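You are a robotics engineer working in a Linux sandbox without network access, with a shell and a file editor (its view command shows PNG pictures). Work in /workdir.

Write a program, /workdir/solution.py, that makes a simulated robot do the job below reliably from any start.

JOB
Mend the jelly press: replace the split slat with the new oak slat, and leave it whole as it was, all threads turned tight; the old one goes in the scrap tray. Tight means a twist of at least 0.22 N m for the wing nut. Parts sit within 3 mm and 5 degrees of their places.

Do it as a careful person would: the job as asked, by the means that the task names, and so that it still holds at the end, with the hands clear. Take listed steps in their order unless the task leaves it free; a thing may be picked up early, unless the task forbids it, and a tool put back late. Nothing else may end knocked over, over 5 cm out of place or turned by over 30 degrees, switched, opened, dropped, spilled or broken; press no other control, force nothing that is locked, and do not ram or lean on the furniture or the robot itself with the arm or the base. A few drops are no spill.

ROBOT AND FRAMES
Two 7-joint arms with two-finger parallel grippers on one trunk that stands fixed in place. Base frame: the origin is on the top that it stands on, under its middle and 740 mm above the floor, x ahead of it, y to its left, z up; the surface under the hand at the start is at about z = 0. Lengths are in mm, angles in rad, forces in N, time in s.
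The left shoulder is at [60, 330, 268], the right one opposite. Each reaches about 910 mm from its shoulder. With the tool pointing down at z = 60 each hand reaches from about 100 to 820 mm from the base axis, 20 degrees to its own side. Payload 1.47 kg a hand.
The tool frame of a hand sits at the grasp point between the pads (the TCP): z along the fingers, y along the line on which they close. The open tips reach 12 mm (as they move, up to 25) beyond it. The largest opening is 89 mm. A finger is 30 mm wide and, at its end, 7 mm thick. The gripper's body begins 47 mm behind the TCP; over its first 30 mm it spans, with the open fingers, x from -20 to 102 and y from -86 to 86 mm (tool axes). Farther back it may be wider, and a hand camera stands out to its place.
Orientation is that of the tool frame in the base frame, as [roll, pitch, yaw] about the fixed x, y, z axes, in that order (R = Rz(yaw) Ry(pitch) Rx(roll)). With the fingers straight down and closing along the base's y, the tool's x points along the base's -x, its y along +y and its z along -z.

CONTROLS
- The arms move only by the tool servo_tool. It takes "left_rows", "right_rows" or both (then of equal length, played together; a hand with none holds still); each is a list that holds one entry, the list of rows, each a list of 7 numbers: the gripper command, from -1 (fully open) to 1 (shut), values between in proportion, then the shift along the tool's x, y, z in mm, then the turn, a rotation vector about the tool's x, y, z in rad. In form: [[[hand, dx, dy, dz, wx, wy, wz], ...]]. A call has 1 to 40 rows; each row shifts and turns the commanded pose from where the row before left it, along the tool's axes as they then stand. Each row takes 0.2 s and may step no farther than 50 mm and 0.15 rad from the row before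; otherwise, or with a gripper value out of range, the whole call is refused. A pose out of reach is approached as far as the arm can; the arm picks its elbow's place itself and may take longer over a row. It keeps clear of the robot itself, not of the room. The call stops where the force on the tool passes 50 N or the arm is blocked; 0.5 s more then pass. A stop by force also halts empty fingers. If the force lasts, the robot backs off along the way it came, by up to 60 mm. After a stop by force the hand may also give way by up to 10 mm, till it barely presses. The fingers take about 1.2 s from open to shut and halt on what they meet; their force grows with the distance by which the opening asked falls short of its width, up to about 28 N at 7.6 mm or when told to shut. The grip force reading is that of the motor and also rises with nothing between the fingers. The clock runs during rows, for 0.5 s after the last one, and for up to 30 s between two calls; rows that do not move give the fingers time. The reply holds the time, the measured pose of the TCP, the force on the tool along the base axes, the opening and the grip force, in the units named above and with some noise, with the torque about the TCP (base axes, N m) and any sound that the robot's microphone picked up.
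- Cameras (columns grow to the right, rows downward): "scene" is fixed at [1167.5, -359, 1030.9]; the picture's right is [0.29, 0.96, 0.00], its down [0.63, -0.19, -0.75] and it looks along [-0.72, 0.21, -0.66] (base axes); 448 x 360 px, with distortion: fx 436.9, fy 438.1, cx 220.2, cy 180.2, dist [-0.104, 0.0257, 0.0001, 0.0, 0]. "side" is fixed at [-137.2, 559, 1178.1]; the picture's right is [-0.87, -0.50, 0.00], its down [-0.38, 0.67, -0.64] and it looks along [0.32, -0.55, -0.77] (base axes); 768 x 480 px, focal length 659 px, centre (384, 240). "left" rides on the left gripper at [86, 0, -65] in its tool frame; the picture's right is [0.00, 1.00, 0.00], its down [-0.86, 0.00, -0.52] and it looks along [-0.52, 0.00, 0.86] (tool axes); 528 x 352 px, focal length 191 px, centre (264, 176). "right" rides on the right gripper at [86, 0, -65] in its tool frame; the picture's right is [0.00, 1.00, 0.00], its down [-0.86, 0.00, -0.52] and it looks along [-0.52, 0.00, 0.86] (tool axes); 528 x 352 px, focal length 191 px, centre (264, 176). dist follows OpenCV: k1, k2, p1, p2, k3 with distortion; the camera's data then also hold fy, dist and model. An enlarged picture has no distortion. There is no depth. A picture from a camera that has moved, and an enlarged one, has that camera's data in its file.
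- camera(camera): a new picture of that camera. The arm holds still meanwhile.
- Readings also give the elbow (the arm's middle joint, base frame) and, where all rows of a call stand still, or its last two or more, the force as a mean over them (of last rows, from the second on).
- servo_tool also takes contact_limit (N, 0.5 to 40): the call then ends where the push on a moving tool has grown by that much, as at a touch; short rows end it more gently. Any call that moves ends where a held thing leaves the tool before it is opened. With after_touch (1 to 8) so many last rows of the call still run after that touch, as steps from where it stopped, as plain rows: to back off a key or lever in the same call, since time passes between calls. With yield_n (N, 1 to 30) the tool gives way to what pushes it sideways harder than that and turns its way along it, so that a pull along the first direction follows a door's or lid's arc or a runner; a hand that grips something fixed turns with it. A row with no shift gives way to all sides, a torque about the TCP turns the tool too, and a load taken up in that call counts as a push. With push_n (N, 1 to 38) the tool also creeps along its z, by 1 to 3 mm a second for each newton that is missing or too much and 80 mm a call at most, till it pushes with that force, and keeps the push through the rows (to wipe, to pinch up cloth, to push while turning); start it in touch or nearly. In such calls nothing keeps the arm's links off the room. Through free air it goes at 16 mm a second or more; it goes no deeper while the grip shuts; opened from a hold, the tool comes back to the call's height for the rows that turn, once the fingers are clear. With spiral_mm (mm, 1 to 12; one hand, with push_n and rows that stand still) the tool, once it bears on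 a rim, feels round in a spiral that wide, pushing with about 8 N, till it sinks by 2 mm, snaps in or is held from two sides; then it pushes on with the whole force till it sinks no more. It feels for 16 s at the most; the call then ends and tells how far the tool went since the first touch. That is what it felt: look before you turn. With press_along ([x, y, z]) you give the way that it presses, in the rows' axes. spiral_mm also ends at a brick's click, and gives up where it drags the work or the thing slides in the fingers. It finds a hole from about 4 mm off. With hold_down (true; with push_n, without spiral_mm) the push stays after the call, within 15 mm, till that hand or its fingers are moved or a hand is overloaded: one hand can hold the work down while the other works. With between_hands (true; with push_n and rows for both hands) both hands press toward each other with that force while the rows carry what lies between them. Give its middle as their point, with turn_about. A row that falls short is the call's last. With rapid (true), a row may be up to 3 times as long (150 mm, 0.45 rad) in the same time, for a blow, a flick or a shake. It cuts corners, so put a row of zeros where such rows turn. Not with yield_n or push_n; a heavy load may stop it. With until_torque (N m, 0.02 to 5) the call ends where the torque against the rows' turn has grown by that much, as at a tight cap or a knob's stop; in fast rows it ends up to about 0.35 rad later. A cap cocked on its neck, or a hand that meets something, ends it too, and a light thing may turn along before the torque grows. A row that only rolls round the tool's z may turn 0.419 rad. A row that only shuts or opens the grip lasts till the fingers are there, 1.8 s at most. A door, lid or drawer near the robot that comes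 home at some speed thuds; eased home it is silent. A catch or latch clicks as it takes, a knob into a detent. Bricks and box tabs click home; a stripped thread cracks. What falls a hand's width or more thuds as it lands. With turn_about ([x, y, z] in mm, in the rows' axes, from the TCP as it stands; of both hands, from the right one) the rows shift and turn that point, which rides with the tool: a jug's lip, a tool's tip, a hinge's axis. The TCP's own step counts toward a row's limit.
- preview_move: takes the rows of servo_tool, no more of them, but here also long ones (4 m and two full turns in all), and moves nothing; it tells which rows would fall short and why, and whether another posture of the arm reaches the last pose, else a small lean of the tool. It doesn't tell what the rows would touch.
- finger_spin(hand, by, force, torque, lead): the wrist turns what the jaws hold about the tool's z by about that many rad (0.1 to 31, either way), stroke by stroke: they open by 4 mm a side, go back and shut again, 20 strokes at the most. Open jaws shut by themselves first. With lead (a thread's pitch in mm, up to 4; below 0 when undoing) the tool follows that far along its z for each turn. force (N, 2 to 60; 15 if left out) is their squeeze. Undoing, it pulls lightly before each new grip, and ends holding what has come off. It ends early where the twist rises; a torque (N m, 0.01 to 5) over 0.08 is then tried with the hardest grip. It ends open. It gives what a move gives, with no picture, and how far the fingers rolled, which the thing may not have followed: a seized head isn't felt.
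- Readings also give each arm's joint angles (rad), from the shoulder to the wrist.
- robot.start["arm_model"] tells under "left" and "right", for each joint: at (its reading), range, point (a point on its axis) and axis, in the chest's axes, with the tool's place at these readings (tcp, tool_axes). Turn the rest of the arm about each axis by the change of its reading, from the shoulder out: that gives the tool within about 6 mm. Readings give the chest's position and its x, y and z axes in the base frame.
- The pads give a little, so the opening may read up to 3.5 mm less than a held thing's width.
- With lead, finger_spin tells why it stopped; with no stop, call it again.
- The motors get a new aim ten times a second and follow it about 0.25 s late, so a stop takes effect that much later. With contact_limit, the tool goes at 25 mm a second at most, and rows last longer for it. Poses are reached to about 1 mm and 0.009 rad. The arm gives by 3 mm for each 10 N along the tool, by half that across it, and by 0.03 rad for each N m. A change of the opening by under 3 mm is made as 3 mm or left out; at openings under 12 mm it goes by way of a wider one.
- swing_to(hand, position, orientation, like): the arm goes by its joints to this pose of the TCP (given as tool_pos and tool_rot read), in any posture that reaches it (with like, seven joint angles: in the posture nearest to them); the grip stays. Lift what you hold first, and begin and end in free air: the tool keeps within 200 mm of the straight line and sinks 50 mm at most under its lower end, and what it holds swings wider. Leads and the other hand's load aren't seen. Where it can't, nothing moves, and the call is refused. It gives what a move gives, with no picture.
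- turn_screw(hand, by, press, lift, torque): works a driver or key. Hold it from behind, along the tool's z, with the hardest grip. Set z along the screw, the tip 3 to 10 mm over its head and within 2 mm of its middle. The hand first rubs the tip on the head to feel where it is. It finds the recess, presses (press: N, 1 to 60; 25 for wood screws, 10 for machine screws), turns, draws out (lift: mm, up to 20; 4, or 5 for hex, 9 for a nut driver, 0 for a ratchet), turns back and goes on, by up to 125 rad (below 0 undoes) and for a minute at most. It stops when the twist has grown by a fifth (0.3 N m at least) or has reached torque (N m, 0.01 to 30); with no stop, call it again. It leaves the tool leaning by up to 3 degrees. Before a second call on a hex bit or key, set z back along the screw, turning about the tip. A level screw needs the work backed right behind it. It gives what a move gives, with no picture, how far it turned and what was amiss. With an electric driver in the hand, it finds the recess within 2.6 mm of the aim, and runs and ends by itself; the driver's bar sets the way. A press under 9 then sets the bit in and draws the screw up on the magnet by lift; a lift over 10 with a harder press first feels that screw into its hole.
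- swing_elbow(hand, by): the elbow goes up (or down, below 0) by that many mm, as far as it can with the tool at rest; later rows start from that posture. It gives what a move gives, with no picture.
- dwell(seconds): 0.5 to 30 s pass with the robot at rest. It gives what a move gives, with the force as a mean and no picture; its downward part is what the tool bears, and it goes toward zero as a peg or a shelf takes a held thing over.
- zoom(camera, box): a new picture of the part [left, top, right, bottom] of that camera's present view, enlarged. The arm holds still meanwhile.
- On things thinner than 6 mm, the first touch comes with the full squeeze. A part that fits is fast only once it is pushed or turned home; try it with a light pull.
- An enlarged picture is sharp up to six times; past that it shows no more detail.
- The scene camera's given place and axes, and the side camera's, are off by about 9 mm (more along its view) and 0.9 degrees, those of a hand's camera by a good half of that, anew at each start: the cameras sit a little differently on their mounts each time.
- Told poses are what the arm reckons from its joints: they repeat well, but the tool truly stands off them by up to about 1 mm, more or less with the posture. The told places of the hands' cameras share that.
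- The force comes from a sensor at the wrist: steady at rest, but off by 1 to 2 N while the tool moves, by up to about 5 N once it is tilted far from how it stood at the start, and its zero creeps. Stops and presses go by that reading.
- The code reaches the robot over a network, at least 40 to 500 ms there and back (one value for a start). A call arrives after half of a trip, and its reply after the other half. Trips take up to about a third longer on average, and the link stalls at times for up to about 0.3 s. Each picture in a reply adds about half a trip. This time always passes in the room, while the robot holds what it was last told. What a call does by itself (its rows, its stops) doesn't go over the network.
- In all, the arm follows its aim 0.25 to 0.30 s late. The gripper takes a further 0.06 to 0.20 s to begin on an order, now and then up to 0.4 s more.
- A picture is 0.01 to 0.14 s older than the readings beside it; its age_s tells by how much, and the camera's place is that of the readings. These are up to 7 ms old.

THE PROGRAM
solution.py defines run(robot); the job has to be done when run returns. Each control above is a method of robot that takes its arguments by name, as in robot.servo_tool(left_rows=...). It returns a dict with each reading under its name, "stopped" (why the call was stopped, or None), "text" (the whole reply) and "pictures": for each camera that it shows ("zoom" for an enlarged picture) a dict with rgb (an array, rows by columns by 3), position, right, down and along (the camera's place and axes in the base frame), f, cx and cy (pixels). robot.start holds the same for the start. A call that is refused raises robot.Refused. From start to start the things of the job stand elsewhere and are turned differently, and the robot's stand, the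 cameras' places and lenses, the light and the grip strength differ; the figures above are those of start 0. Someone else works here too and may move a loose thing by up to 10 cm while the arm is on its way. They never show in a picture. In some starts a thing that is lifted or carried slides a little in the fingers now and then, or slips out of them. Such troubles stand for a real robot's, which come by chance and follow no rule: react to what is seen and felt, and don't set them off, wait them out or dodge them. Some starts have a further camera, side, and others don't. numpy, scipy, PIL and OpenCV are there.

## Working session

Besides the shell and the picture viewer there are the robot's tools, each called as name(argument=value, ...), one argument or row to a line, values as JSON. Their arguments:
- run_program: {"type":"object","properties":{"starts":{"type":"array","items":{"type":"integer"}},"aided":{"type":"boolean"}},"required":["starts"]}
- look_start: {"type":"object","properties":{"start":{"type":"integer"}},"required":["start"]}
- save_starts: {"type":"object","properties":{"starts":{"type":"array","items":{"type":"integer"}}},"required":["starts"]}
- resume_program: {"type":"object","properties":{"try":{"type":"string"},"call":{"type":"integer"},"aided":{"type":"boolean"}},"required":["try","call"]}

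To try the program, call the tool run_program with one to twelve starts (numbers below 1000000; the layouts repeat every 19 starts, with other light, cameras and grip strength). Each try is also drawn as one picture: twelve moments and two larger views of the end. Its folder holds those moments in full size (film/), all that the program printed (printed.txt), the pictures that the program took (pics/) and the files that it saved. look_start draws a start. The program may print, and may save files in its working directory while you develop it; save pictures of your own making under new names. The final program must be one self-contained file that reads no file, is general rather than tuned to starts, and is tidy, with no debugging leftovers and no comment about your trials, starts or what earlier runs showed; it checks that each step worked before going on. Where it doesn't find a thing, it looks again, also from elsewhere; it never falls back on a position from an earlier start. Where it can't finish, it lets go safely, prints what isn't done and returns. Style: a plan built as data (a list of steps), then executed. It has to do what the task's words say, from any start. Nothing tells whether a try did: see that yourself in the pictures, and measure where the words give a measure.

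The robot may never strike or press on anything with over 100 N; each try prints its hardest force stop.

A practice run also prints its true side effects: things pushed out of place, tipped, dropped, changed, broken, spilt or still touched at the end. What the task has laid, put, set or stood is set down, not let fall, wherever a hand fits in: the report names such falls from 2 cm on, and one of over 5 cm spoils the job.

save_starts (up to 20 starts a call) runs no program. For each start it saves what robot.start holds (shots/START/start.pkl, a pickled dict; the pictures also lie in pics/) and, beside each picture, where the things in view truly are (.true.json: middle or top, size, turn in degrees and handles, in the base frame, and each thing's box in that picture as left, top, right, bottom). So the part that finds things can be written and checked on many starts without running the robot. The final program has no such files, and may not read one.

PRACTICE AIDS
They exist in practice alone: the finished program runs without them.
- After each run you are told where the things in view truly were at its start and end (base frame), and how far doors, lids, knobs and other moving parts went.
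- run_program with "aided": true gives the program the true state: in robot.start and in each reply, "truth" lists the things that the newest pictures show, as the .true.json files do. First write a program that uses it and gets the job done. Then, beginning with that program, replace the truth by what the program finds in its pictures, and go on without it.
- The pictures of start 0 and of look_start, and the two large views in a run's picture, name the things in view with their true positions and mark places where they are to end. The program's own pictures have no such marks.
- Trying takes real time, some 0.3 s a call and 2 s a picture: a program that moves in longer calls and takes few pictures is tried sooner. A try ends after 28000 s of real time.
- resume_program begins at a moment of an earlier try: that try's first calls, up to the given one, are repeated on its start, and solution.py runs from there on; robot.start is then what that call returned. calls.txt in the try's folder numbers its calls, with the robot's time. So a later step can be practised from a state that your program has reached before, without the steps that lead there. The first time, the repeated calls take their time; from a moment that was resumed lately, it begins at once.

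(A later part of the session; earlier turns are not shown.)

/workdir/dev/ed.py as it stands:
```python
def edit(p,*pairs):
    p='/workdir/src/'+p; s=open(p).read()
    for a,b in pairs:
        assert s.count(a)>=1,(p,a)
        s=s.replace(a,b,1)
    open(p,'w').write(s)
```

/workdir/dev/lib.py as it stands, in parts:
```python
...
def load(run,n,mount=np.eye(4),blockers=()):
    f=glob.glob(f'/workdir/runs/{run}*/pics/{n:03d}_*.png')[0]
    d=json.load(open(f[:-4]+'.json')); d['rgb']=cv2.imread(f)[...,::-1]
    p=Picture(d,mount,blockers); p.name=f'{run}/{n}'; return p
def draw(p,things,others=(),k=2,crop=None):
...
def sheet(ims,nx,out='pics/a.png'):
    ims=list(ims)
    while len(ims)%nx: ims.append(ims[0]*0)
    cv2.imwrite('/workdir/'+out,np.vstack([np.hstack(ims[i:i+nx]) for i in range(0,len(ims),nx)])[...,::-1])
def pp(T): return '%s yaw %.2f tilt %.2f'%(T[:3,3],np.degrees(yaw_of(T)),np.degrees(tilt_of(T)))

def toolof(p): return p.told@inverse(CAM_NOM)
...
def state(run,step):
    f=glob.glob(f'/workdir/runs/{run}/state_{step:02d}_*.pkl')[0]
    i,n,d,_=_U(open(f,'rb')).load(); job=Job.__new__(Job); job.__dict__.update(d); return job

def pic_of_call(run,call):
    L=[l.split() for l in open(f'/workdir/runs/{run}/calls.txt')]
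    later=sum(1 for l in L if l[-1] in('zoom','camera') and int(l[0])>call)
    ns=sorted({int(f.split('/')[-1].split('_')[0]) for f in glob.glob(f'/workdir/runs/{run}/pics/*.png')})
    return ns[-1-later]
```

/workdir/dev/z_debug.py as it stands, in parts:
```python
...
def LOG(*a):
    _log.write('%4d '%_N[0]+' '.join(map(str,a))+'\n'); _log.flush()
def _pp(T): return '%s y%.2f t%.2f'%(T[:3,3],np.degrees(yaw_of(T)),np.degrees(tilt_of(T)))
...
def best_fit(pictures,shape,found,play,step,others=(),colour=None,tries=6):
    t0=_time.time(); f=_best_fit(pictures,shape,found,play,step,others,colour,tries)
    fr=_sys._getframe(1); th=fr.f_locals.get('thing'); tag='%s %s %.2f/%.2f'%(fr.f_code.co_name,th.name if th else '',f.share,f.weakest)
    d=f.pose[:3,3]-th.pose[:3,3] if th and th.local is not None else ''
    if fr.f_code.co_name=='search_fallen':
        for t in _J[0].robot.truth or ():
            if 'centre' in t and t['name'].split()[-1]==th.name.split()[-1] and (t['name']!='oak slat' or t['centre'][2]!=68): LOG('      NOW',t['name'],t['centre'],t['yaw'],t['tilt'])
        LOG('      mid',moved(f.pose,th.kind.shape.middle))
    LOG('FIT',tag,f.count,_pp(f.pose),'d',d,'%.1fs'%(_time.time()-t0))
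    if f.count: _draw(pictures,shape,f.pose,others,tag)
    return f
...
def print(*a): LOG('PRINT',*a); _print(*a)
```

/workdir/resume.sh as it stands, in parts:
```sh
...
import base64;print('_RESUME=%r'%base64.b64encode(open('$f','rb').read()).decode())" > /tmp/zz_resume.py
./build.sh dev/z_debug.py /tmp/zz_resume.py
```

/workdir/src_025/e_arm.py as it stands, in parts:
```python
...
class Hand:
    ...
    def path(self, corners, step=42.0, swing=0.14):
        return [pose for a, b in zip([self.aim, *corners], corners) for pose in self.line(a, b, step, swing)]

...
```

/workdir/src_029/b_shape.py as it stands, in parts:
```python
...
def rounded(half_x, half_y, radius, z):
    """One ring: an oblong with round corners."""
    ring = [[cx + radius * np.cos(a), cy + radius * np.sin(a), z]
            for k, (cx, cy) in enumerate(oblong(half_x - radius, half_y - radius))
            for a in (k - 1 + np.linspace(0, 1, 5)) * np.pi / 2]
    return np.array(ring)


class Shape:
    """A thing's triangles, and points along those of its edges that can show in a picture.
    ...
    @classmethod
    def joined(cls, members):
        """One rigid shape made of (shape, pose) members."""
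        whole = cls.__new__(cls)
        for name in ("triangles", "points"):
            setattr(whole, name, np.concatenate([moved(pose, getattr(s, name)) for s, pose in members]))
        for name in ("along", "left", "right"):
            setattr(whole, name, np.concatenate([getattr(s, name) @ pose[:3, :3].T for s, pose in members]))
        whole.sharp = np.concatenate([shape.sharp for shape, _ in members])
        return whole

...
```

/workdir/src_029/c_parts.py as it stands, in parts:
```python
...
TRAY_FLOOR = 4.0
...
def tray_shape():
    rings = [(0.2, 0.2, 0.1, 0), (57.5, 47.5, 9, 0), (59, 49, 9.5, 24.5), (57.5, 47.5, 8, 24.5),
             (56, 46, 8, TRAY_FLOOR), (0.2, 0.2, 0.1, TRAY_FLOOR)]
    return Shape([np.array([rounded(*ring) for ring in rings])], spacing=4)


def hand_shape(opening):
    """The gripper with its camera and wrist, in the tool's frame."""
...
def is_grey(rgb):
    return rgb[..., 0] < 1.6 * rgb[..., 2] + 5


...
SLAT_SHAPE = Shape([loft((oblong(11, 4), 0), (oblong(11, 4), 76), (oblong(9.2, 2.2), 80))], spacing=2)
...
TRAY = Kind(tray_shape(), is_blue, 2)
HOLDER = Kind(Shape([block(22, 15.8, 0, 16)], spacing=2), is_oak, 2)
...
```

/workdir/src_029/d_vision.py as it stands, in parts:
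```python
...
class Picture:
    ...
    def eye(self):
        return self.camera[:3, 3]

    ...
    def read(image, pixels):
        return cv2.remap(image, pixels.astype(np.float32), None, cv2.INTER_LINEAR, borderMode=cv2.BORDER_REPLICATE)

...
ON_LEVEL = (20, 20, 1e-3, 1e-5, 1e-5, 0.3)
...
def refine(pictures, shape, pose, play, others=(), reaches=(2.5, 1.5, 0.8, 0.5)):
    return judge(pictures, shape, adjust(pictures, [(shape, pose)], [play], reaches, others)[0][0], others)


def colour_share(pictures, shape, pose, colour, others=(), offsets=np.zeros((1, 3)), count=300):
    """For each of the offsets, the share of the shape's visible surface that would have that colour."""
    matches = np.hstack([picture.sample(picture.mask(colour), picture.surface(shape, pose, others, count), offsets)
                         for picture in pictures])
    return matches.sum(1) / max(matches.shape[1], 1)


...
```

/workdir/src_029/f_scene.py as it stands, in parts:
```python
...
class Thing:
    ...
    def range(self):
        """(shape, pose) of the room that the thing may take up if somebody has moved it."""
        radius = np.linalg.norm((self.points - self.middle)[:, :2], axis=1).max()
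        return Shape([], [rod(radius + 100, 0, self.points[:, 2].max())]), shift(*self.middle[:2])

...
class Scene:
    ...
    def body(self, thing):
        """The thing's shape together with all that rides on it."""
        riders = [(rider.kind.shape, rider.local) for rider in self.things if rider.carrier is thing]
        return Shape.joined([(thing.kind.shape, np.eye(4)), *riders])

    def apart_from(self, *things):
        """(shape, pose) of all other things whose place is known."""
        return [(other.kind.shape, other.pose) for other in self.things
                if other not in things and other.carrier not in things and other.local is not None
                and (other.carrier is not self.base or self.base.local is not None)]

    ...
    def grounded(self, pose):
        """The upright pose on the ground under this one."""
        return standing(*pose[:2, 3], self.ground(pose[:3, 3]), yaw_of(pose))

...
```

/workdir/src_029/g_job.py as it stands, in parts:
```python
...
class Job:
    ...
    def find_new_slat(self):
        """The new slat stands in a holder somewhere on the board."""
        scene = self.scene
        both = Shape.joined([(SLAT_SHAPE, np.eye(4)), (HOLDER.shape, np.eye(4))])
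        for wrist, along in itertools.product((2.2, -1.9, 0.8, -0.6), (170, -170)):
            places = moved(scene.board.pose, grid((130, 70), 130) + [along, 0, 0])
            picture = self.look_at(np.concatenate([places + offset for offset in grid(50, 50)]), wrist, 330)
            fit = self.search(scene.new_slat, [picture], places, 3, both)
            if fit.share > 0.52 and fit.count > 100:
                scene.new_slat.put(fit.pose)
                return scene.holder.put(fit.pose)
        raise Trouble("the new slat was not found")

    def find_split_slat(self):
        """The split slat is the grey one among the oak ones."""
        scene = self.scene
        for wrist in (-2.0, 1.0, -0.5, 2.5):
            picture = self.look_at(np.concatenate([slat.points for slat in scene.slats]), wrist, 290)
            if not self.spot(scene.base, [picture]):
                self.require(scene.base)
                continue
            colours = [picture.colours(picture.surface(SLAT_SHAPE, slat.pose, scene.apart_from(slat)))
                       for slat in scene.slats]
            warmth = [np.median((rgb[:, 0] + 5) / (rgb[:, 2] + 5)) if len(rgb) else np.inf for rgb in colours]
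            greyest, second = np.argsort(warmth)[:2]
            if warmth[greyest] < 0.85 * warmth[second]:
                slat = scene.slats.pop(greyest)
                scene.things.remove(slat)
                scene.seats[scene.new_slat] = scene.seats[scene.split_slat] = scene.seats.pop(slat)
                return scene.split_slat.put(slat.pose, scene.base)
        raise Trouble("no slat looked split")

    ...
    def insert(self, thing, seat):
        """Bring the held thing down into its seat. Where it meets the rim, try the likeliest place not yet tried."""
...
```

```bash
cd /workdir && grep -H "search_fallen split" runs/029_*/log.txt | cut -c1-170; grep -H "search new slat" runs/029_*/log.txt | cut -c1-120;  grep -H "measure_held .*nut 0.[45]" runs/029_*/log.txt | cut -c1-170; grep -H "fit_near scrap" runs/029_*/log.txt | cut -c1-150
```

```text
runs/029_start56/log.txt: 308 FIT search_fallen split slat 0.59/0.47 219 [427.74 -91.64  22.68] y34.61 t85.97 d [ 1.21  5.62 -2.5 ] 2.2s
runs/029_start57/log.txt: 338 FIT search_fallen split slat 0.76/0.38 222 [ 349.24 -219.33   27.26] y-2.97 t89.81 d [  5.75 -73.65   2.08] 2.1s
runs/029_start58/log.txt: 299 FIT search_fallen split slat 0.67/0.23 209 [ 412.94 -348.8    27.21] y157.21 t89.95 d [-38.98 -63.75   2.15] 1.8s
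runs/029_start59/log.txt: 307 FIT search_fallen split slat 0.78/0.58 271 [ 315.56 -193.07   27.39] y-5.98 t89.93 d [0.7  4.12 2.13] 2.0s
runs/029_start60/log.txt: 302 FIT search_fallen split slat 0.73/0.69 244 [ 327.52 -179.33   27.69] y-10.20 t89.95 d [0.55 7.12 0.57] 2.3s
runs/029_start61/log.txt: 304 FIT search_fallen split slat 0.73/0.39 267 [ 346.82 -355.15   27.11] y143.44 t89.70 d [-55.28 -47.15   1.12] 2.3s
runs/029_start62/log.txt: 304 FIT search_fallen split slat 0.49/0.47 304 [ 431.22 -113.71   28.77] y-25.26 t90.47 d [3.36 2.56 4.55] 2.1s
runs/029_start63/log.txt: 329 FIT search_fallen split slat 0.70/0.34 285 [ 297.49 -330.87   27.81] y-62.31 t89.79 d [-36.69 -64.09   3.04] 3.3s
runs/029_start64/log.txt: 298 FIT search_fallen split slat 0.68/0.42 285 [ 355.13 -331.21   27.77] y138.26 t90.09 d [-44.18 -59.91   2.65] 2.2s
runs/029_start50/log.txt:  23 FIT search new slat 0.74/0.62 154 [ 269.6 -263.    12. ] y-84.95 t0.00 d  0.3s
runs/029_start56/log.txt:  23 FIT search new slat 0.58/0.53 222 [296.8  -70.32  12.  ] y-86.93 t0.00 d  0.3s
runs/029_start57/log.txt:  23 FIT search new slat 0.60/0.51 154 [ 253.23 -267.69   12.  ] y-88.96 t0.00 d  0.5s
runs/029_start58/log.txt:  23 FIT search new slat 0.85/0.76 159 [ 310.94 -332.51   12.  ] y-88.89 t0.00 d  0.3s
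runs/029_start59/log.txt:  23 FIT search new slat 0.55/0.53 183 [ 195.48 -220.14   12.  ] y86.17 t0.00 d  0.2s
runs/029_start60/log.txt:  23 FIT search new slat 0.60/0.52 186 [ 205.92 -156.76   12.  ] y-89.42 t0.00 d  0.6s
runs/029_start61/log.txt:  23 FIT search new slat 0.70/0.67 154 [ 269.68 -258.15   12.  ] y84.08 t0.00 d  0.3s
runs/029_start62/log.txt:  23 FIT search new slat 0.64/0.53 158 [ 313.43 -169.8    12.  ] y-85.99 t0.00 d  0.6s
runs/029_start63/log.txt:  23 FIT search new slat 0.71/0.55 154 [ 206.22 -235.36   12.  ] y89.07 t0.00 d  0.9s
runs/029_start64/log.txt:  23 FIT search new slat 0.63/0.59 157 [ 274.65 -224.78   12.  ] y83.69 t0.00 d  0.4s
runs/029_start56/log.txt: 118 FIT measure_held first wing nut 0.48/0.46 127 [449.86 -21.22  76.54] y-133.67 t1.28 d [ 0.05 -0.02  0.04] 0.1s
runs/029_start59/log.txt: 206 FIT measure_held second wing nut 0.48/0.33 146 [210.57 184.62  56.41] y148.08 t1.95 d [0.02 0.06 1.71] 0.3s
runs/029_start61/log.txt: 207 FIT measure_held second wing nut 0.59/0.56 129 [369.94 -78.67  55.46] y118.86 t1.20 d [0.04 0.01 1.06] 0.1s
runs/029_start56/log.txt: 295 FIT fit_near scrap tray 0.57/0.49 311 [ 411.9  -126.55   13.26] y2.79 t0.10 d [-1.07 -0.43  1.26] 0.1s
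runs/029_start56/log.txt: 295 FIT fit_near scrap tray 0.72/0.69 310 [ 410.45 -128.07   13.1 ] y2.68 t0.15 d [-2.52 -1.96  1.1 ] 0.2s
runs/029_start57/log.txt: 325 FIT fit_near scrap tray 0.43/0.38 314 [ 347.15 -180.59   12.87] y6.36 t0.06 d [-0.74  0.29  0.87] 0.1s
runs/029_start57/log.txt: 325 FIT fit_near scrap tray 0.63/0.62 317 [ 346.22 -181.13   13.34] y4.72 t0.09 d [-1.67 -0.25  1.34] 0.2s
runs/029_start58/log.txt: 286 FIT fit_near scrap tray 0.40/0.36 298 [ 435.15 -314.82   12.86] y27.92 t0.04 d [0.29 0.97 0.86] 0.1s
runs/029_start58/log.txt: 286 FIT fit_near scrap tray 0.50/0.37 297 [ 433.57 -315.53   13.12] y27.84 t0.05 d [-1.29  0.25  1.12] 0.2s
runs/029_start59/log.txt: 293 FIT fit_near scrap tray 0.38/0.30 307 [ 304.52 -228.13   12.06] y77.61 t0.10 d [-0.75 -0.37  0.06] 0.1s
runs/029_start59/log.txt: 293 FIT fit_near scrap tray 0.76/0.66 308 [ 307.35 -231.55   13.15] y77.63 t0.10 d [ 2.08 -3.79  1.15] 0.2s
runs/029_start60/log.txt: 288 FIT fit_near scrap tray 0.41/0.37 289 [ 311.9  -216.73   14.89] y0.17 t0.12 d [-0.27  0.16  2.89] 0.1s
runs/029_start60/log.txt: 288 FIT fit_near scrap tray 0.61/0.55 285 [ 316.79 -219.51   11.07] y0.15 t0.12 d [ 4.62 -2.62 -0.93] 0.2s
runs/029_start60/log.txt: 421 FIT fit_near scrap tray 0.58/0.52 453 [ 316.37 -218.72   11.49] y0.29 t0.18 d [-0.42  0.79  0.41] 0.1s
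runs/029_start60/log.txt: 421 FIT fit_near scrap tray 0.59/0.55 453 [ 317.32 -216.44   13.25] y0.30 t0.15 d [0.53 3.07 2.18] 0.3s
runs/029_start61/log.txt: 291 FIT fit_near scrap tray 0.51/0.42 311 [ 378.13 -330.71   12.8 ] y-4.93 t0.18 d [-0.6  -0.49  0.8 ] 0.1s
runs/029_start61/log.txt: 291 FIT fit_near scrap tray 0.57/0.54 311 [ 374.45 -330.37   12.94] y-4.93 t0.14 d [-4.27 -0.15  0.94] 0.2s
runs/029_start62/log.txt: 291 FIT fit_near scrap tray 0.52/0.38 306 [ 420.97 -149.78   10.41] y43.57 t0.07 d [ 0.19  0.29 -1.59] 0.1s
runs/029_start62/log.txt: 291 FIT fit_near scrap tray 0.69/0.60 330 [ 418.48 -149.64   13.41] y43.48 t0.09 d [-2.3   0.43  1.41] 0.2s
runs/029_start63/log.txt: 315 FIT fit_near scrap tray 0.39/0.36 308 [ 320.84 -294.28   13.43] y-0.29 t0.10 d [ 0.4  -0.02  1.43] 0.1s
runs/029_start63/log.txt: 315 FIT fit_near scrap tray 0.67/0.63 307 [ 316.74 -297.92   13.47] y-0.01 t0.06 d [-3.7  -3.65  1.47] 0.2s
runs/029_start64/log.txt: 284 FIT fit_near scrap tray 0.36/0.29 314 [ 381.17 -298.5    12.45] y-3.07 t0.02 d [-0.77 -0.03  0.45] 0.1s
runs/029_start64/log.txt: 284 FIT fit_near scrap tray 0.62/0.60 312 [ 378.14 -299.21   13.09] y-6.31 t0.05 d [-3.8  -0.73  1.09] 0.3s
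runs/029_start64/log.txt: 397 FIT fit_near scrap tray 0.55/0.47 472 [ 378.44 -299.57   13.79] y-6.35 t0.11 d [ 0.3  -0.37  0.69] 0.1s
runs/029_start64/log.txt: 397 FIT fit_near scrap tray 0.59/0.50 472 [ 378.42 -299.5    13.81] y-6.44 t0.13 d [ 0.29 -0.29  0.72] 0.3s
```

```bash
cd /workdir && cat > dev/t11.py <<'EOF'
exec(open('/workdir/dev/lib.py').read())
ims=[]
for r,c in (('029_start62',304),('029_start58',299),('029_start63',329)):
    job=state(r,10); sc=job.scene; n=pic_of_call(r,c)
    P=[]
    for cc in (c-2,c):
        p=load(r,pic_of_call(r,cc),job.eyes.mount); p.blockers=[(hand_shape(24),toolof(p))]; P.append(p)
    f=refine(P,TRAY.shape,sc.tray.pose,(5,5,5,.003,.003,.1),sc.apart_from(sc.tray)); print(r,pp(f.pose),f.share)
    ims+=[draw(p,[(TRAY.shape,f.pose),(SLAT_SHAPE,sc.split_slat.pose)],k=1.5) for p in P]
sheet(ims,2)
EOF
python dev/t11.py
```

```text
029_start62 [ 417.98 -150.35   13.38] yaw 43.66 tilt 0.22 0.5667701863354038
029_start58 [ 433.36 -314.98   13.57] yaw 27.89 tilt 0.17 0.5783699059561128
029_start63 [ 316.83 -298.34   13.15] yaw 0.08 tilt 0.11 0.5787037037037037
```

View /workdir/pics/a.png

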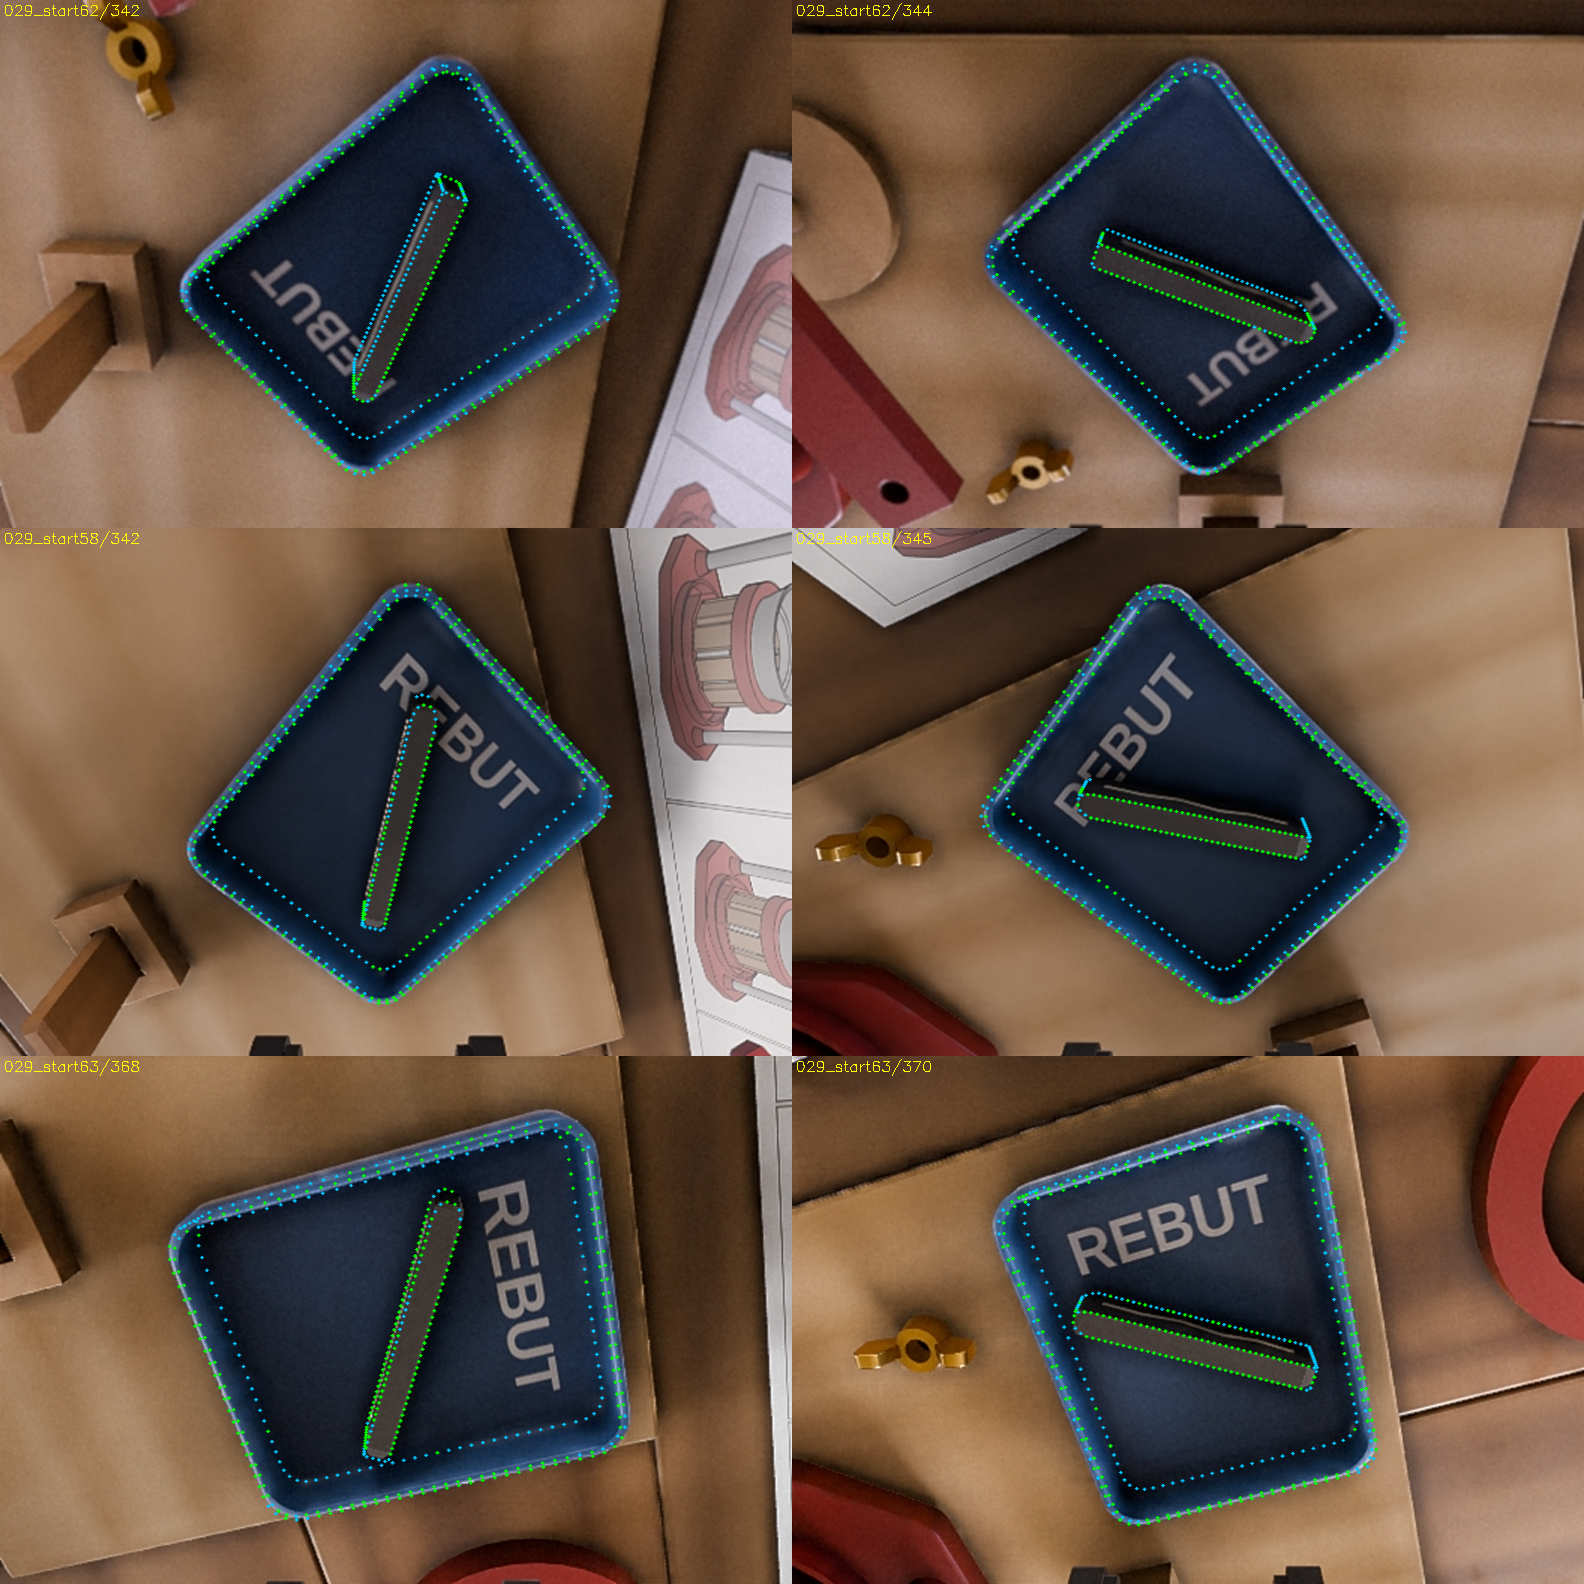

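```bash
cd /workdir && cat > dev/t12.py <<'EOF'
exec(open('/workdir/dev/lib.py').read())
import re
D=[]
for r in sorted(x[5:] for x in glob.glob('runs/02[59]_start*'))[::2]:
    try: job=state(r,10)
    except Exception: continue
    sc=job.scene; c=[int(l.split()[0]) for l in open(f'runs/{r}/log.txt') if 'search_fallen split' in l][0]; P=[]
    for cc in (c-2,c):
        p=load(r,pic_of_call(r,cc),job.eyes.mount); p.blockers=[(hand_shape(24),toolof(p))]; P.append(p)
    D.append((P,sc.grounded(sc.tray.pose),[(SLAT_SHAPE,sc.split_slat.pose)]))
def mk(hx,hy,r,top,drop,w):
    rim=[(hx-w,hy-w,r-w,top-drop),(hx,hy,r,top-drop),(hx,hy,r,top),(hx-w,hy-w,r-w,top)]
    body=[(0.2,0.2,0.1,0),(hx-3.5,hy-3.5,r-2,0),(hx-w+.5,hy-w+.5,r-2,top-drop),(hx-w,hy-w,r-w,top-drop),(hx-5,hy-5,r-3,4),(0.2,0.2,0.1,4)]
    return Shape([np.array([rounded(*q) for q in rim])],[np.array([rounded(*q) for q in body])],spacing=4)
def score(s):
    F=[refine(P,s,T,ON_LEVEL,o,(3,2,1,.6)) for P,T,o in D]
    for k,f in enumerate(F): D[k]=(D[k][0],f.pose,D[k][2])
    return np.mean([f.share for f in F]),min(f.share for f in F)
print('old',score(TRAY.shape))
x=np.array([60,50,11,26,1.,2.]); best=score(mk(*x)); print(x,best)
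for step in (1,.5,.25):
    for rep in range(2):
        for i in range(6):
            for sg in (1,-1):
                y=x.copy(); y[i]+=sg*step*(2 if i==2 else 1)
                if y[4]<.2 or y[5]<.5: continue
                s=score(mk(*y))
                if s[0]>best[0]: best,x=s,y; break
    print(x,best,flush=True)
EOF
time python dev/t12.py
```

```text
old (np.float64(0.5303602269106145), 0.42857142857142855)
[60. 50. 11. 26.  1.  2.] (np.float64(0.5696343320714141), 0.5156739811912225)
[61. 51. 13. 26.  1.  2.] (np.float64(0.6207571070999777), 0.5286624203821656)
[61.  51.  14.  25.5  0.5  2. ] (np.float64(0.656275861002318), 0.6026058631921825)
[61.25 51.25 14.   25.    0.25  2.  ] (np.float64(0.705923699457881), 0.6639871382636656)
real	0m21.995s
user	0m22.051s
sys	0m0.108s
```

```bash
cd /workdir && python - <<'EOF'
s=open('dev/t12.py').read()
s=s.replace("x=np.array([60,50,11,26,1.,2.])","x=np.array([61.25,51.25,14,25,.25,2.])").replace("(1,.5,.25)","(.5,.25,.12)").replace("y[4]<.2","y[4]<.1")
exec(s)
EOF
```

```text
old (np.float64(0.5303602269106145), 0.42857142857142855)
[61.25 51.25 14.   25.    0.25  2.  ] (np.float64(0.6736192014746467), 0.5249597423510467)
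[61.25 51.25 14.   25.    0.25  2.  ] (np.float64(0.6900491117428067), 0.5337620578778135)
[61.25 51.25 15.   25.    0.25  2.  ] (np.float64(0.6982341866624767), 0.6505016722408027)
[61.13 51.13 14.52 25.    0.13  1.88] (np.float64(0.7268923537069876), 0.6538461538461539)
```

```bash
cd /workdir && python - <<'EOF'
import sys; sys.path.insert(0,'dev')
from ed import edit
edit('c_parts.py',
('''    rings = [(0.2, 0.2, 0.1, 0), (57.5, 47.5, 9, 0), (59, 49, 9.5, 24.5), (57.5, 47.5, 8, 24.5),
             (56, 46, 8, TRAY_FLOOR), (0.2, 0.2, 0.1, TRAY_FLOOR)]
    return Shape([np.array([rounded(*ring) for ring in rings])], spacing=4)
''','''    rim = [(59.2, 49.2, 12.6, 24.85), (61.1, 51.1, 14.5, 24.85), (61.1, 51.1, 14.5, 25), (59.2, 49.2, 12.6, 25)]
    pan = [(0.2, 0.2, 0.1, 0), (57.6, 47.6, 12.5, 0), (59.7, 49.7, 12.5, 24.85), rim[0],
           (56.1, 46.1, 11.5, TRAY_FLOOR), (0.2, 0.2, 0.1, TRAY_FLOOR)]
    return Shape(*([np.array([rounded(*ring) for ring in rings])] for rings in (rim, pan)), spacing=4)
'''),
("1.6 * rgb[..., 2] + 5","1.6 * rgb[..., 2] + 10"))
edit('b_shape.py',
('''    def joined(cls, members):
        """One rigid shape made of (shape, pose) members."""
        whole = cls.__new__(cls)
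''','''    def joined(cls, carrier, riders):
        """One rigid shape made of a carrier and its (shape, pose) riders. The skin is that of the carrier alone."""
        whole, members = cls.__new__(cls), [(carrier, np.eye(4)), *riders]
        whole.skin = carrier.skin
'''))
edit('f_scene.py',("Shape.joined([(thing.kind.shape, np.eye(4)), *riders])","Shape.joined(thing.kind.shape, riders)"))
edit('g_job.py',("Shape.joined([(SLAT_SHAPE, np.eye(4)), (HOLDER.shape, np.eye(4))])","Shape.joined(SLAT_SHAPE, [(HOLDER.shape, np.eye(4))])"),
('''np.median((rgb[:, 0] + 5) / (rgb[:, 2] + 5)) if len(rgb)''','''np.median(rgb[:, 0] - rgb[:, 2]) if len(rgb)'''),
("0.85 * warmth[second]","0.6 * warmth[second]"))
s=open('dev/z_debug.py').read()
s=s.replace("LOG('FIT',tag,f.count,_pp(f.pose),'d',d,","LOG('FIT',tag,f.count,'col %.2f'%colour_share(pictures,shape,f.pose,colour,others)[0] if colour and f.count else '',_pp(f.pose),'d',d,")
open('dev/z_debug.py','w').write(s)
EOF
sed -n '/^ 153 /,/^ 161 /p' runs/028_start52/log.txt | cut -c1-230; sed -n '/^  52 /,/^  61 /p' runs/028_start52/log.txt | cut -c1-230;  sed -n '/^  75 /,/^  94 /p' runs/028_start52/log.txt | cut -c1-200; for s in 53 54 55; do echo == $s; grep -v "   t[0-9]" runs/028_start$s/log.txt | sed -n '/INJECT/,$p' | grep -v "press\|tray\|holder\|slat\|202.0\] " | cut -c1-200 | head -24; done
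```

```text
 153    preview every row is in reach
 154    t334 n4 g0.19 [ 320.6 -235.8   85.3] J7 1.68 F [-0.3, -0.2, 0.6] Tz -0.04 w 35.9   
 155    t336 n5 g0.19 [ 321.  -235.4   61.9] J7 1.66 F [-0.1, 0.1, 0.3] Tz -0.01 w 35.9 {'contact_limit': 8}  
 156 FIT fit_near new slat 0.81/0.75 60 [ 283.45 -147.95   16.73] y22.88 t89.98 d [-0.53  0.24  0.33] 0.1s
 157    t337 n1 g0.19 [ 317.4 -226.6   52.6] J7 1.68 F [-0.4, 0.0, 0.1] Tz -0.05 w 35.9   
 158    t338 n1 g0.19 [ 317.  -227.5   52.9] J7 1.67 F [-0.3, 0.3, 0.2] Tz -0.03 w 35.9   
 159    t339 n5 g0.19 [ 314.8 -221.7   46.8] J7 1.68 F [1.1, 0.6, 0.1] Tz -0.06 w 35.7 {'contact_limit': 5} stopped in row 5 (right hand): the force on the tool changed by as much as was asked; the  
 160    t340 n1 g0.19 [ 316.2 -226.9   54. ] J7 1.67 F [-0.4, 0.4, 0.2] Tz -0.03 w 35.9   
 160 PRINT new slat: the fingers met something beside the new slat
 161    t342 n7 g0.19 [ 316.7 -227.3  330.9] J7 1.96 F [0.1, 0.1, 0.2] Tz 0.0 w 35.9   
  52    preview every row is in reach
  53    t132 n1 g0.19 [ 272.8 -217.8  299.3] J7 0.57 F [0.1, 0.5, -0.1] Tz -0.01 w 35.9   
  54    t137 n22 g0.19 [ 455.7 -299.9   85.7] J7 -1.95 F [0.4, 0.2, -0.1] Tz 0.0 w 35.9   
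  55    t139 n4 g0.19 [ 456.  -300.1   70.4] J7 -1.95 F [0.3, 0.3, 0.0] Tz 0.0 w 35.9 {'contact_limit': 8}  
  56 FIT fit_near new slat 0.81/0.65 100 [ 373.82 -281.99   15.1 ] y76.10 t88.90 d [0.03 1.   8.71] 0.1s
  57    t140 n1 g0.19 [ 455.4 -300.4   49.8] J7 -1.99 F [0.2, 0.3, 0.1] Tz 0.01 w 35.9   
  58    t141 n1 g0.19 [ 455.3 -300.6   49.6] J7 -1.99 F [-0.2, 0.3, 0.2] Tz 0.01 w 35.9   
  59    t142 n1 g0.19 [ 454.6 -301.4   49.7] J7 -1.99 F [0.0, 0.4, 0.2] Tz 0.01 w 35.9   
  60    t144 n7 g0.19 [ 450.6 -300.9   38.9] J7 -1.98 F [0.1, 0.4, 1.0] Tz 0.02 w 35.9 {'contact_limit': 5} stopped in row 7 (right hand): the force on the tool changed by as much as was asked; the  
  61    t145 n1 g0.19 [ 454.2 -300.2   49.9] J7 -1.99 F [0.0, 0.4, -0.2] Tz 0.01 w 35.9   
  75    preview every row is in reach
  76    t181 n23 g0.19 [ 457.3 -302.   101.5] J7 -2.04 F [0.1, 0.4, 0.4] Tz 0.02 w 35.9   
  77    t183 n7 g0.19 [ 457.4 -301.6   70.2] J7 -2.04 F [0.0, 0.2, 0.2] Tz 0.01 w 35.9 {'contact_limit': 8}  
  78 FIT fit_near new slat 0.83/0.81 100 [ 373.6  -281.65   16.44] y76.01 t89.94 d [0.82 0.39 1.44] 0.1s
  79    t184 n1 g0.19 [ 453.6 -301.4   55.8] J7 -2.05 F [-0.1, -0.1, 0.6] Tz -0.01 w 35.9   
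  80    t186 n5 g0.19 [ 449.1 -300.9   41.8] J7 -2.05 F [0.1, 0.0, 0.3] Tz 0.0 w 35.9 {'contact_limit': 5}  
  81    t187 n1 g1.00 [ 448.5 -300.2   42. ] J7 -2.05 F [0.2, 0.3, 0.5] Tz 0.02 w 22.1   
  82    t189 n7 g1.00 [ 448.9 -300.5   70.9] J7 -2.05 F [0.0, 0.1, -0.2] Tz 0.0 w 22.1 {'contact_limit': 15}  
  83    preview every row is in reach
  84    t198 n40 g1.00 [ 375.4 -307.5  140.2] J7 1.07 F [-0.1, 0.1, 0.1] Tz -0.01 w 22.1   
  85    t203 n13 g1.00 [ 352.5 -309.4  135.4] J7 1.97 F [0.4, 0.3, 0.1] Tz 0.0 w 22.1   
  86 FIT measure_held new slat 0.81/0.75 80 [ 372.44 -288.6    61.64] y136.87 t1.28 d [2.61 2.09 3.43] 0.2s
  87    t206 n8 g1.00 [ 351.3 -311.1  100.1] J7 1.93 F [-0.3, 0.3, 0.3] Tz -0.06 w 22.1 {'contact_limit': 8}  
  88    t208 n12 g1.00 [ 351.9 -310.3   87.5] J7 1.92 F [0.1, 0.3, 1.0] Tz -0.02 w 22.1 {'contact_limit': 3.0} stopped in row 10 (right hand): the force on the tool changed by as much as was asked; th
  89    t209 n5 g1.00 [ 352.  -310.2   87.5] J7 1.92 F [0.3, 0.2, 1.0] Tz -0.05 w 22.1 {'contact_limit': 3.0} stopped in row 3 (right hand): the force on the tool changed by as much as was asked; the 
  90    t210 n1 g0.37 [ 352.  -310.2   87.4] J7 1.92 F [-0.1, 0.4, 0.2] Tz -0.05 w 27.9   
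  91    t212 n1 g0.19 [ 352.  -310.1   87.4] J7 1.92 F [0.0, 0.1, -0.1] Tz -0.02 w 35.9   
  92    t213 n3 g0.19 [ 331.8 -330.1   98.6] J7 1.78 F [0.3, 0.1, 0.3] Tz 0.02 w 35.9   
  93    t214 n1 g0.19 [ 332.  -330.8  118.9] J7 1.82 F [0.1, 0.2, 0.1] Tz -0.02 w 35.9   
  94 FIT fit_near new slat 0.65/0.63 144 [ 367.78 -293.56   12.69] y144.05 t0.06 d [-1.68 -2.76  0.69] 0.1s
== 53
 127 INJECT drop second wing nut [ 413.71 -185.61   92.93] y69.82 t25.86
 128 PRINT second wing nut: it slipped out of the fingers
 132 FIT fit_near second wing nut 0.00/0.00 0 [0. 0. 0.] y0.00 t0.00 d [-413.71  185.61  -12.  ] 0.3s
 132 FIT fit_near second wing nut 0.00/0.00 0 [0. 0. 0.] y0.00 t0.00 d [-413.71  185.61  -12.  ] 0.3s
 136       NOW wing nut [509.0, -169.0, 8.0] 61.0 95
 136       mid [ 509.77 -168.59    8.82]
 136 FIT search_fallen second wing nut 0.49/0.43 359 [ 500.19 -163.29    9.91] y62.47 t95.69 d [86.47 22.33 -2.09] 2.5s
 145    preview every row is in reach
 148 PRINT second wing nut: something stood in the way
 151 FIT fit_near second wing nut 0.74/0.65 160 [ 500.19 -163.04    9.57] y61.41 t95.60 d [ 0.01  0.25 -0.34] 0.2s
 163       mid [ 242.35 -304.45   52.79]
 164    preview every row is in reach
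 166 PRINT second wing nut: something stood in the way
 169 FIT fit_near second wing nut 0.76/0.71 158 [ 500.24 -162.7     9.18] y61.49 t95.54 d [ 0.05  0.34 -0.39] 0.1s
 178    preview every row is in reach
 180 PRINT second wing nut: something stood in the way
 183 FIT fit_near second wing nut 0.74/0.70 158 [ 500.33 -162.61    8.94] y61.26 t95.46 d [ 0.09  0.1  -0.24] 0.1s
 192    preview every row is in reach
 194 PRINT second wing nut: something stood in the way
 197 FIT fit_near second wing nut 0.78/0.74 158 [ 500.45 -162.62    8.78] y61.27 t95.39 d [ 0.11 -0.01 -0.16] 0.1s
 206    preview every row is in reach
 208 PRINT second wing nut: something stood in the way
 208 PRINT Stopped: the second wing nut could not be brought. Not done: trial 0; trial 1; trial 2; trial 3; trial 4; trial 5
 209 === END
== 54
 149 INJECT drop second wing nut [ 302.58 -284.21   71.38] y97.99 t25.89
 150 PRINT second wing nut: it slipped out of the fingers
 154 FIT fit_near second wing nut 0.00/0.00 0 [0. 0. 0.] y0.00 t0.00 d [-302.35  284.42  -12.  ] 0.1s
 154 FIT fit_near second wing nut 0.32/0.28 189 [ 290.84 -284.2    11.94] y87.09 t0.01 d [-11.51   0.22  -0.06] 0.5s
 158       NOW wing nut [278.0, -285.0, 20.0] -95.0 119
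 158       mid [ 284.8  -287.34   19.6 ]
 158 FIT search_fallen second wing nut 0.25/0.22 351 [ 285.38 -287.35    8.62] y-31.17 t3.05 d [-16.97  -2.93  -3.38] 3.0s
 162       NOW wing nut [278.0, -285.0, 20.0] -95.0 119
 162       mid [ 278.65 -285.51   19.28]
 162 FIT search_fallen second wing nut 0.55/0.52 363 [ 288.54 -286.4    24.02] y-94.50 t115.55 d [-13.82  -1.99  12.02] 3.3s
 170 PRINT second wing nut: the hand cannot get at the second wing nut
 173 FIT fit_near second wing nut 0.60/0.53 174 [ 288.32 -286.5    23.97] y84.85 t115.60 d [-0.22 -0.1  -0.05] 0.2s
 173 FIT fit_near second wing nut 0.60/0.53 174 [ 288.32 -286.5    23.97] y84.85 t115.60 d [-0.22 -0.1  -0.05] 0.6s
 181 PRINT second wing nut: the hand cannot get at the second wing nut
 184 FIT fit_near second wing nut 0.62/0.53 174 [ 288.28 -286.62   23.69] y84.96 t115.67 d [-0.04 -0.12 -0.28] 0.2s
 192 PRINT second wing nut: the hand cannot get at the second wing nut
 195 FIT fit_near second wing nut 0.62/0.57 174 [ 287.96 -286.48   23.65] y85.07 t115.73 d [-0.32  0.15 -0.04] 0.2s
 203 PRINT second wing nut: the hand cannot get at the second wing nut
 206 FIT fit_near second wing nut 0.61/0.53 174 [ 288.15 -286.31   23.52] y85.11 t115.79 d [ 0.18  0.17 -0.13] 0.1s
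 206 FIT fit_near second wing nut 0.61/0.53 174 [ 288.15 -286.31   23.52] y85.11 t115.79 d [ 0.18  0.17 -0.13] 0.5s
 214 PRINT second wing nut: the hand cannot get at the second wing nut
 214 PRINT Stopped: the second wing nut could not be brought. Not done: trial 0; trial 1; trial 2; trial 3; trial 4; trial 5
 215 === END
== 55
 133 INJECT drop second wing nut [ 314.33 -334.43   68.28] y117.29 t26.10
 134 PRINT second wing nut: it slipped out of the fingers
 138 FIT fit_near second wing nut 0.00/0.00 0 [0. 0. 0.] y0.00 t0.00 d [-314.5   334.37    0.  ] 0.1s
 138 FIT fit_near second wing nut 0.00/0.00 0 [0. 0. 0.] y0.00 t0.00 d [-314.5   334.37    0.  ] 0.2s
 142       NOW wing nut [346.0, -386.0, 11.0] 123.0 180
 142       mid [ 347.05 -386.52   21.27]
 142 FIT search_fallen second wing nut 0.53/0.47 375 [ 345.13 -388.32   10.59] y-56.41 t13.86 d [ 30.63 -53.95  10.59] 3.0s
 151    preview every row is in reach
 154 FIT fit_near second wing nut 0.42/0.37 150 [ 344.19 -387.66    8.79] y125.94 t14.08 d [-0.94  0.66 -1.81] 0.1s
 154 FIT fit_near second wing nut 0.42/0.37 150 [ 344.19 -387.66    8.79] y125.94 t14.08 d [-0.94  0.66 -1.81] 0.3s
 154 PRINT second wing nut: the second wing nut was not where it had been
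 157 FIT fit_near second wing nut 0.33/0.28 176 [ 345.15 -387.97   10.56] y122.40 t13.91 d [ 0.02  0.35 -0.03] 0.2s
 157 FIT fit_near second wing nut 0.35/0.31 174 [ 344.38 -385.97   10.95] y97.81 t13.87 d [-0.75  2.35  0.36] 0.6s
 161       NOW wing nut [346.0, -386.0, 11.0] 123.0 180
 161       mid [ 345.23 -385.65   12.16]
 161 FIT search_fallen second wing nut 0.35/0.30 340 [ 344.56 -385.57    1.18] y-55.45 t3.54 d [-0.57  2.75 -9.41] 2.4s
 165       NOW wing nut [346.0, -386.0, 11.0] 123.0 180
 165       mid [ 346.33 -391.39    4.38]
 165 FIT search_fallen second wing nut 0.38/0.29 361 [ 347.01 -393.3    -6.43] y-46.98 t10.64 d [  1.89  -4.98 -17.03] 3.2s
 169       NOW wing nut [346.0, -386.0, 11.0] 123.0 180
 169       mid [ 205.83 -167.53   15.02]
 169 FIT search_fallen second wing nut 0.52/0.34 76 [ 205.18 -178.44   13.78] y178.59 t83.51 d [-139.94  209.88    3.18] 1.9s
 173       NOW wing nut [346.0, -386.0, 11.0] 123.0 180
 173       mid [ 0. -0. 11.]
```

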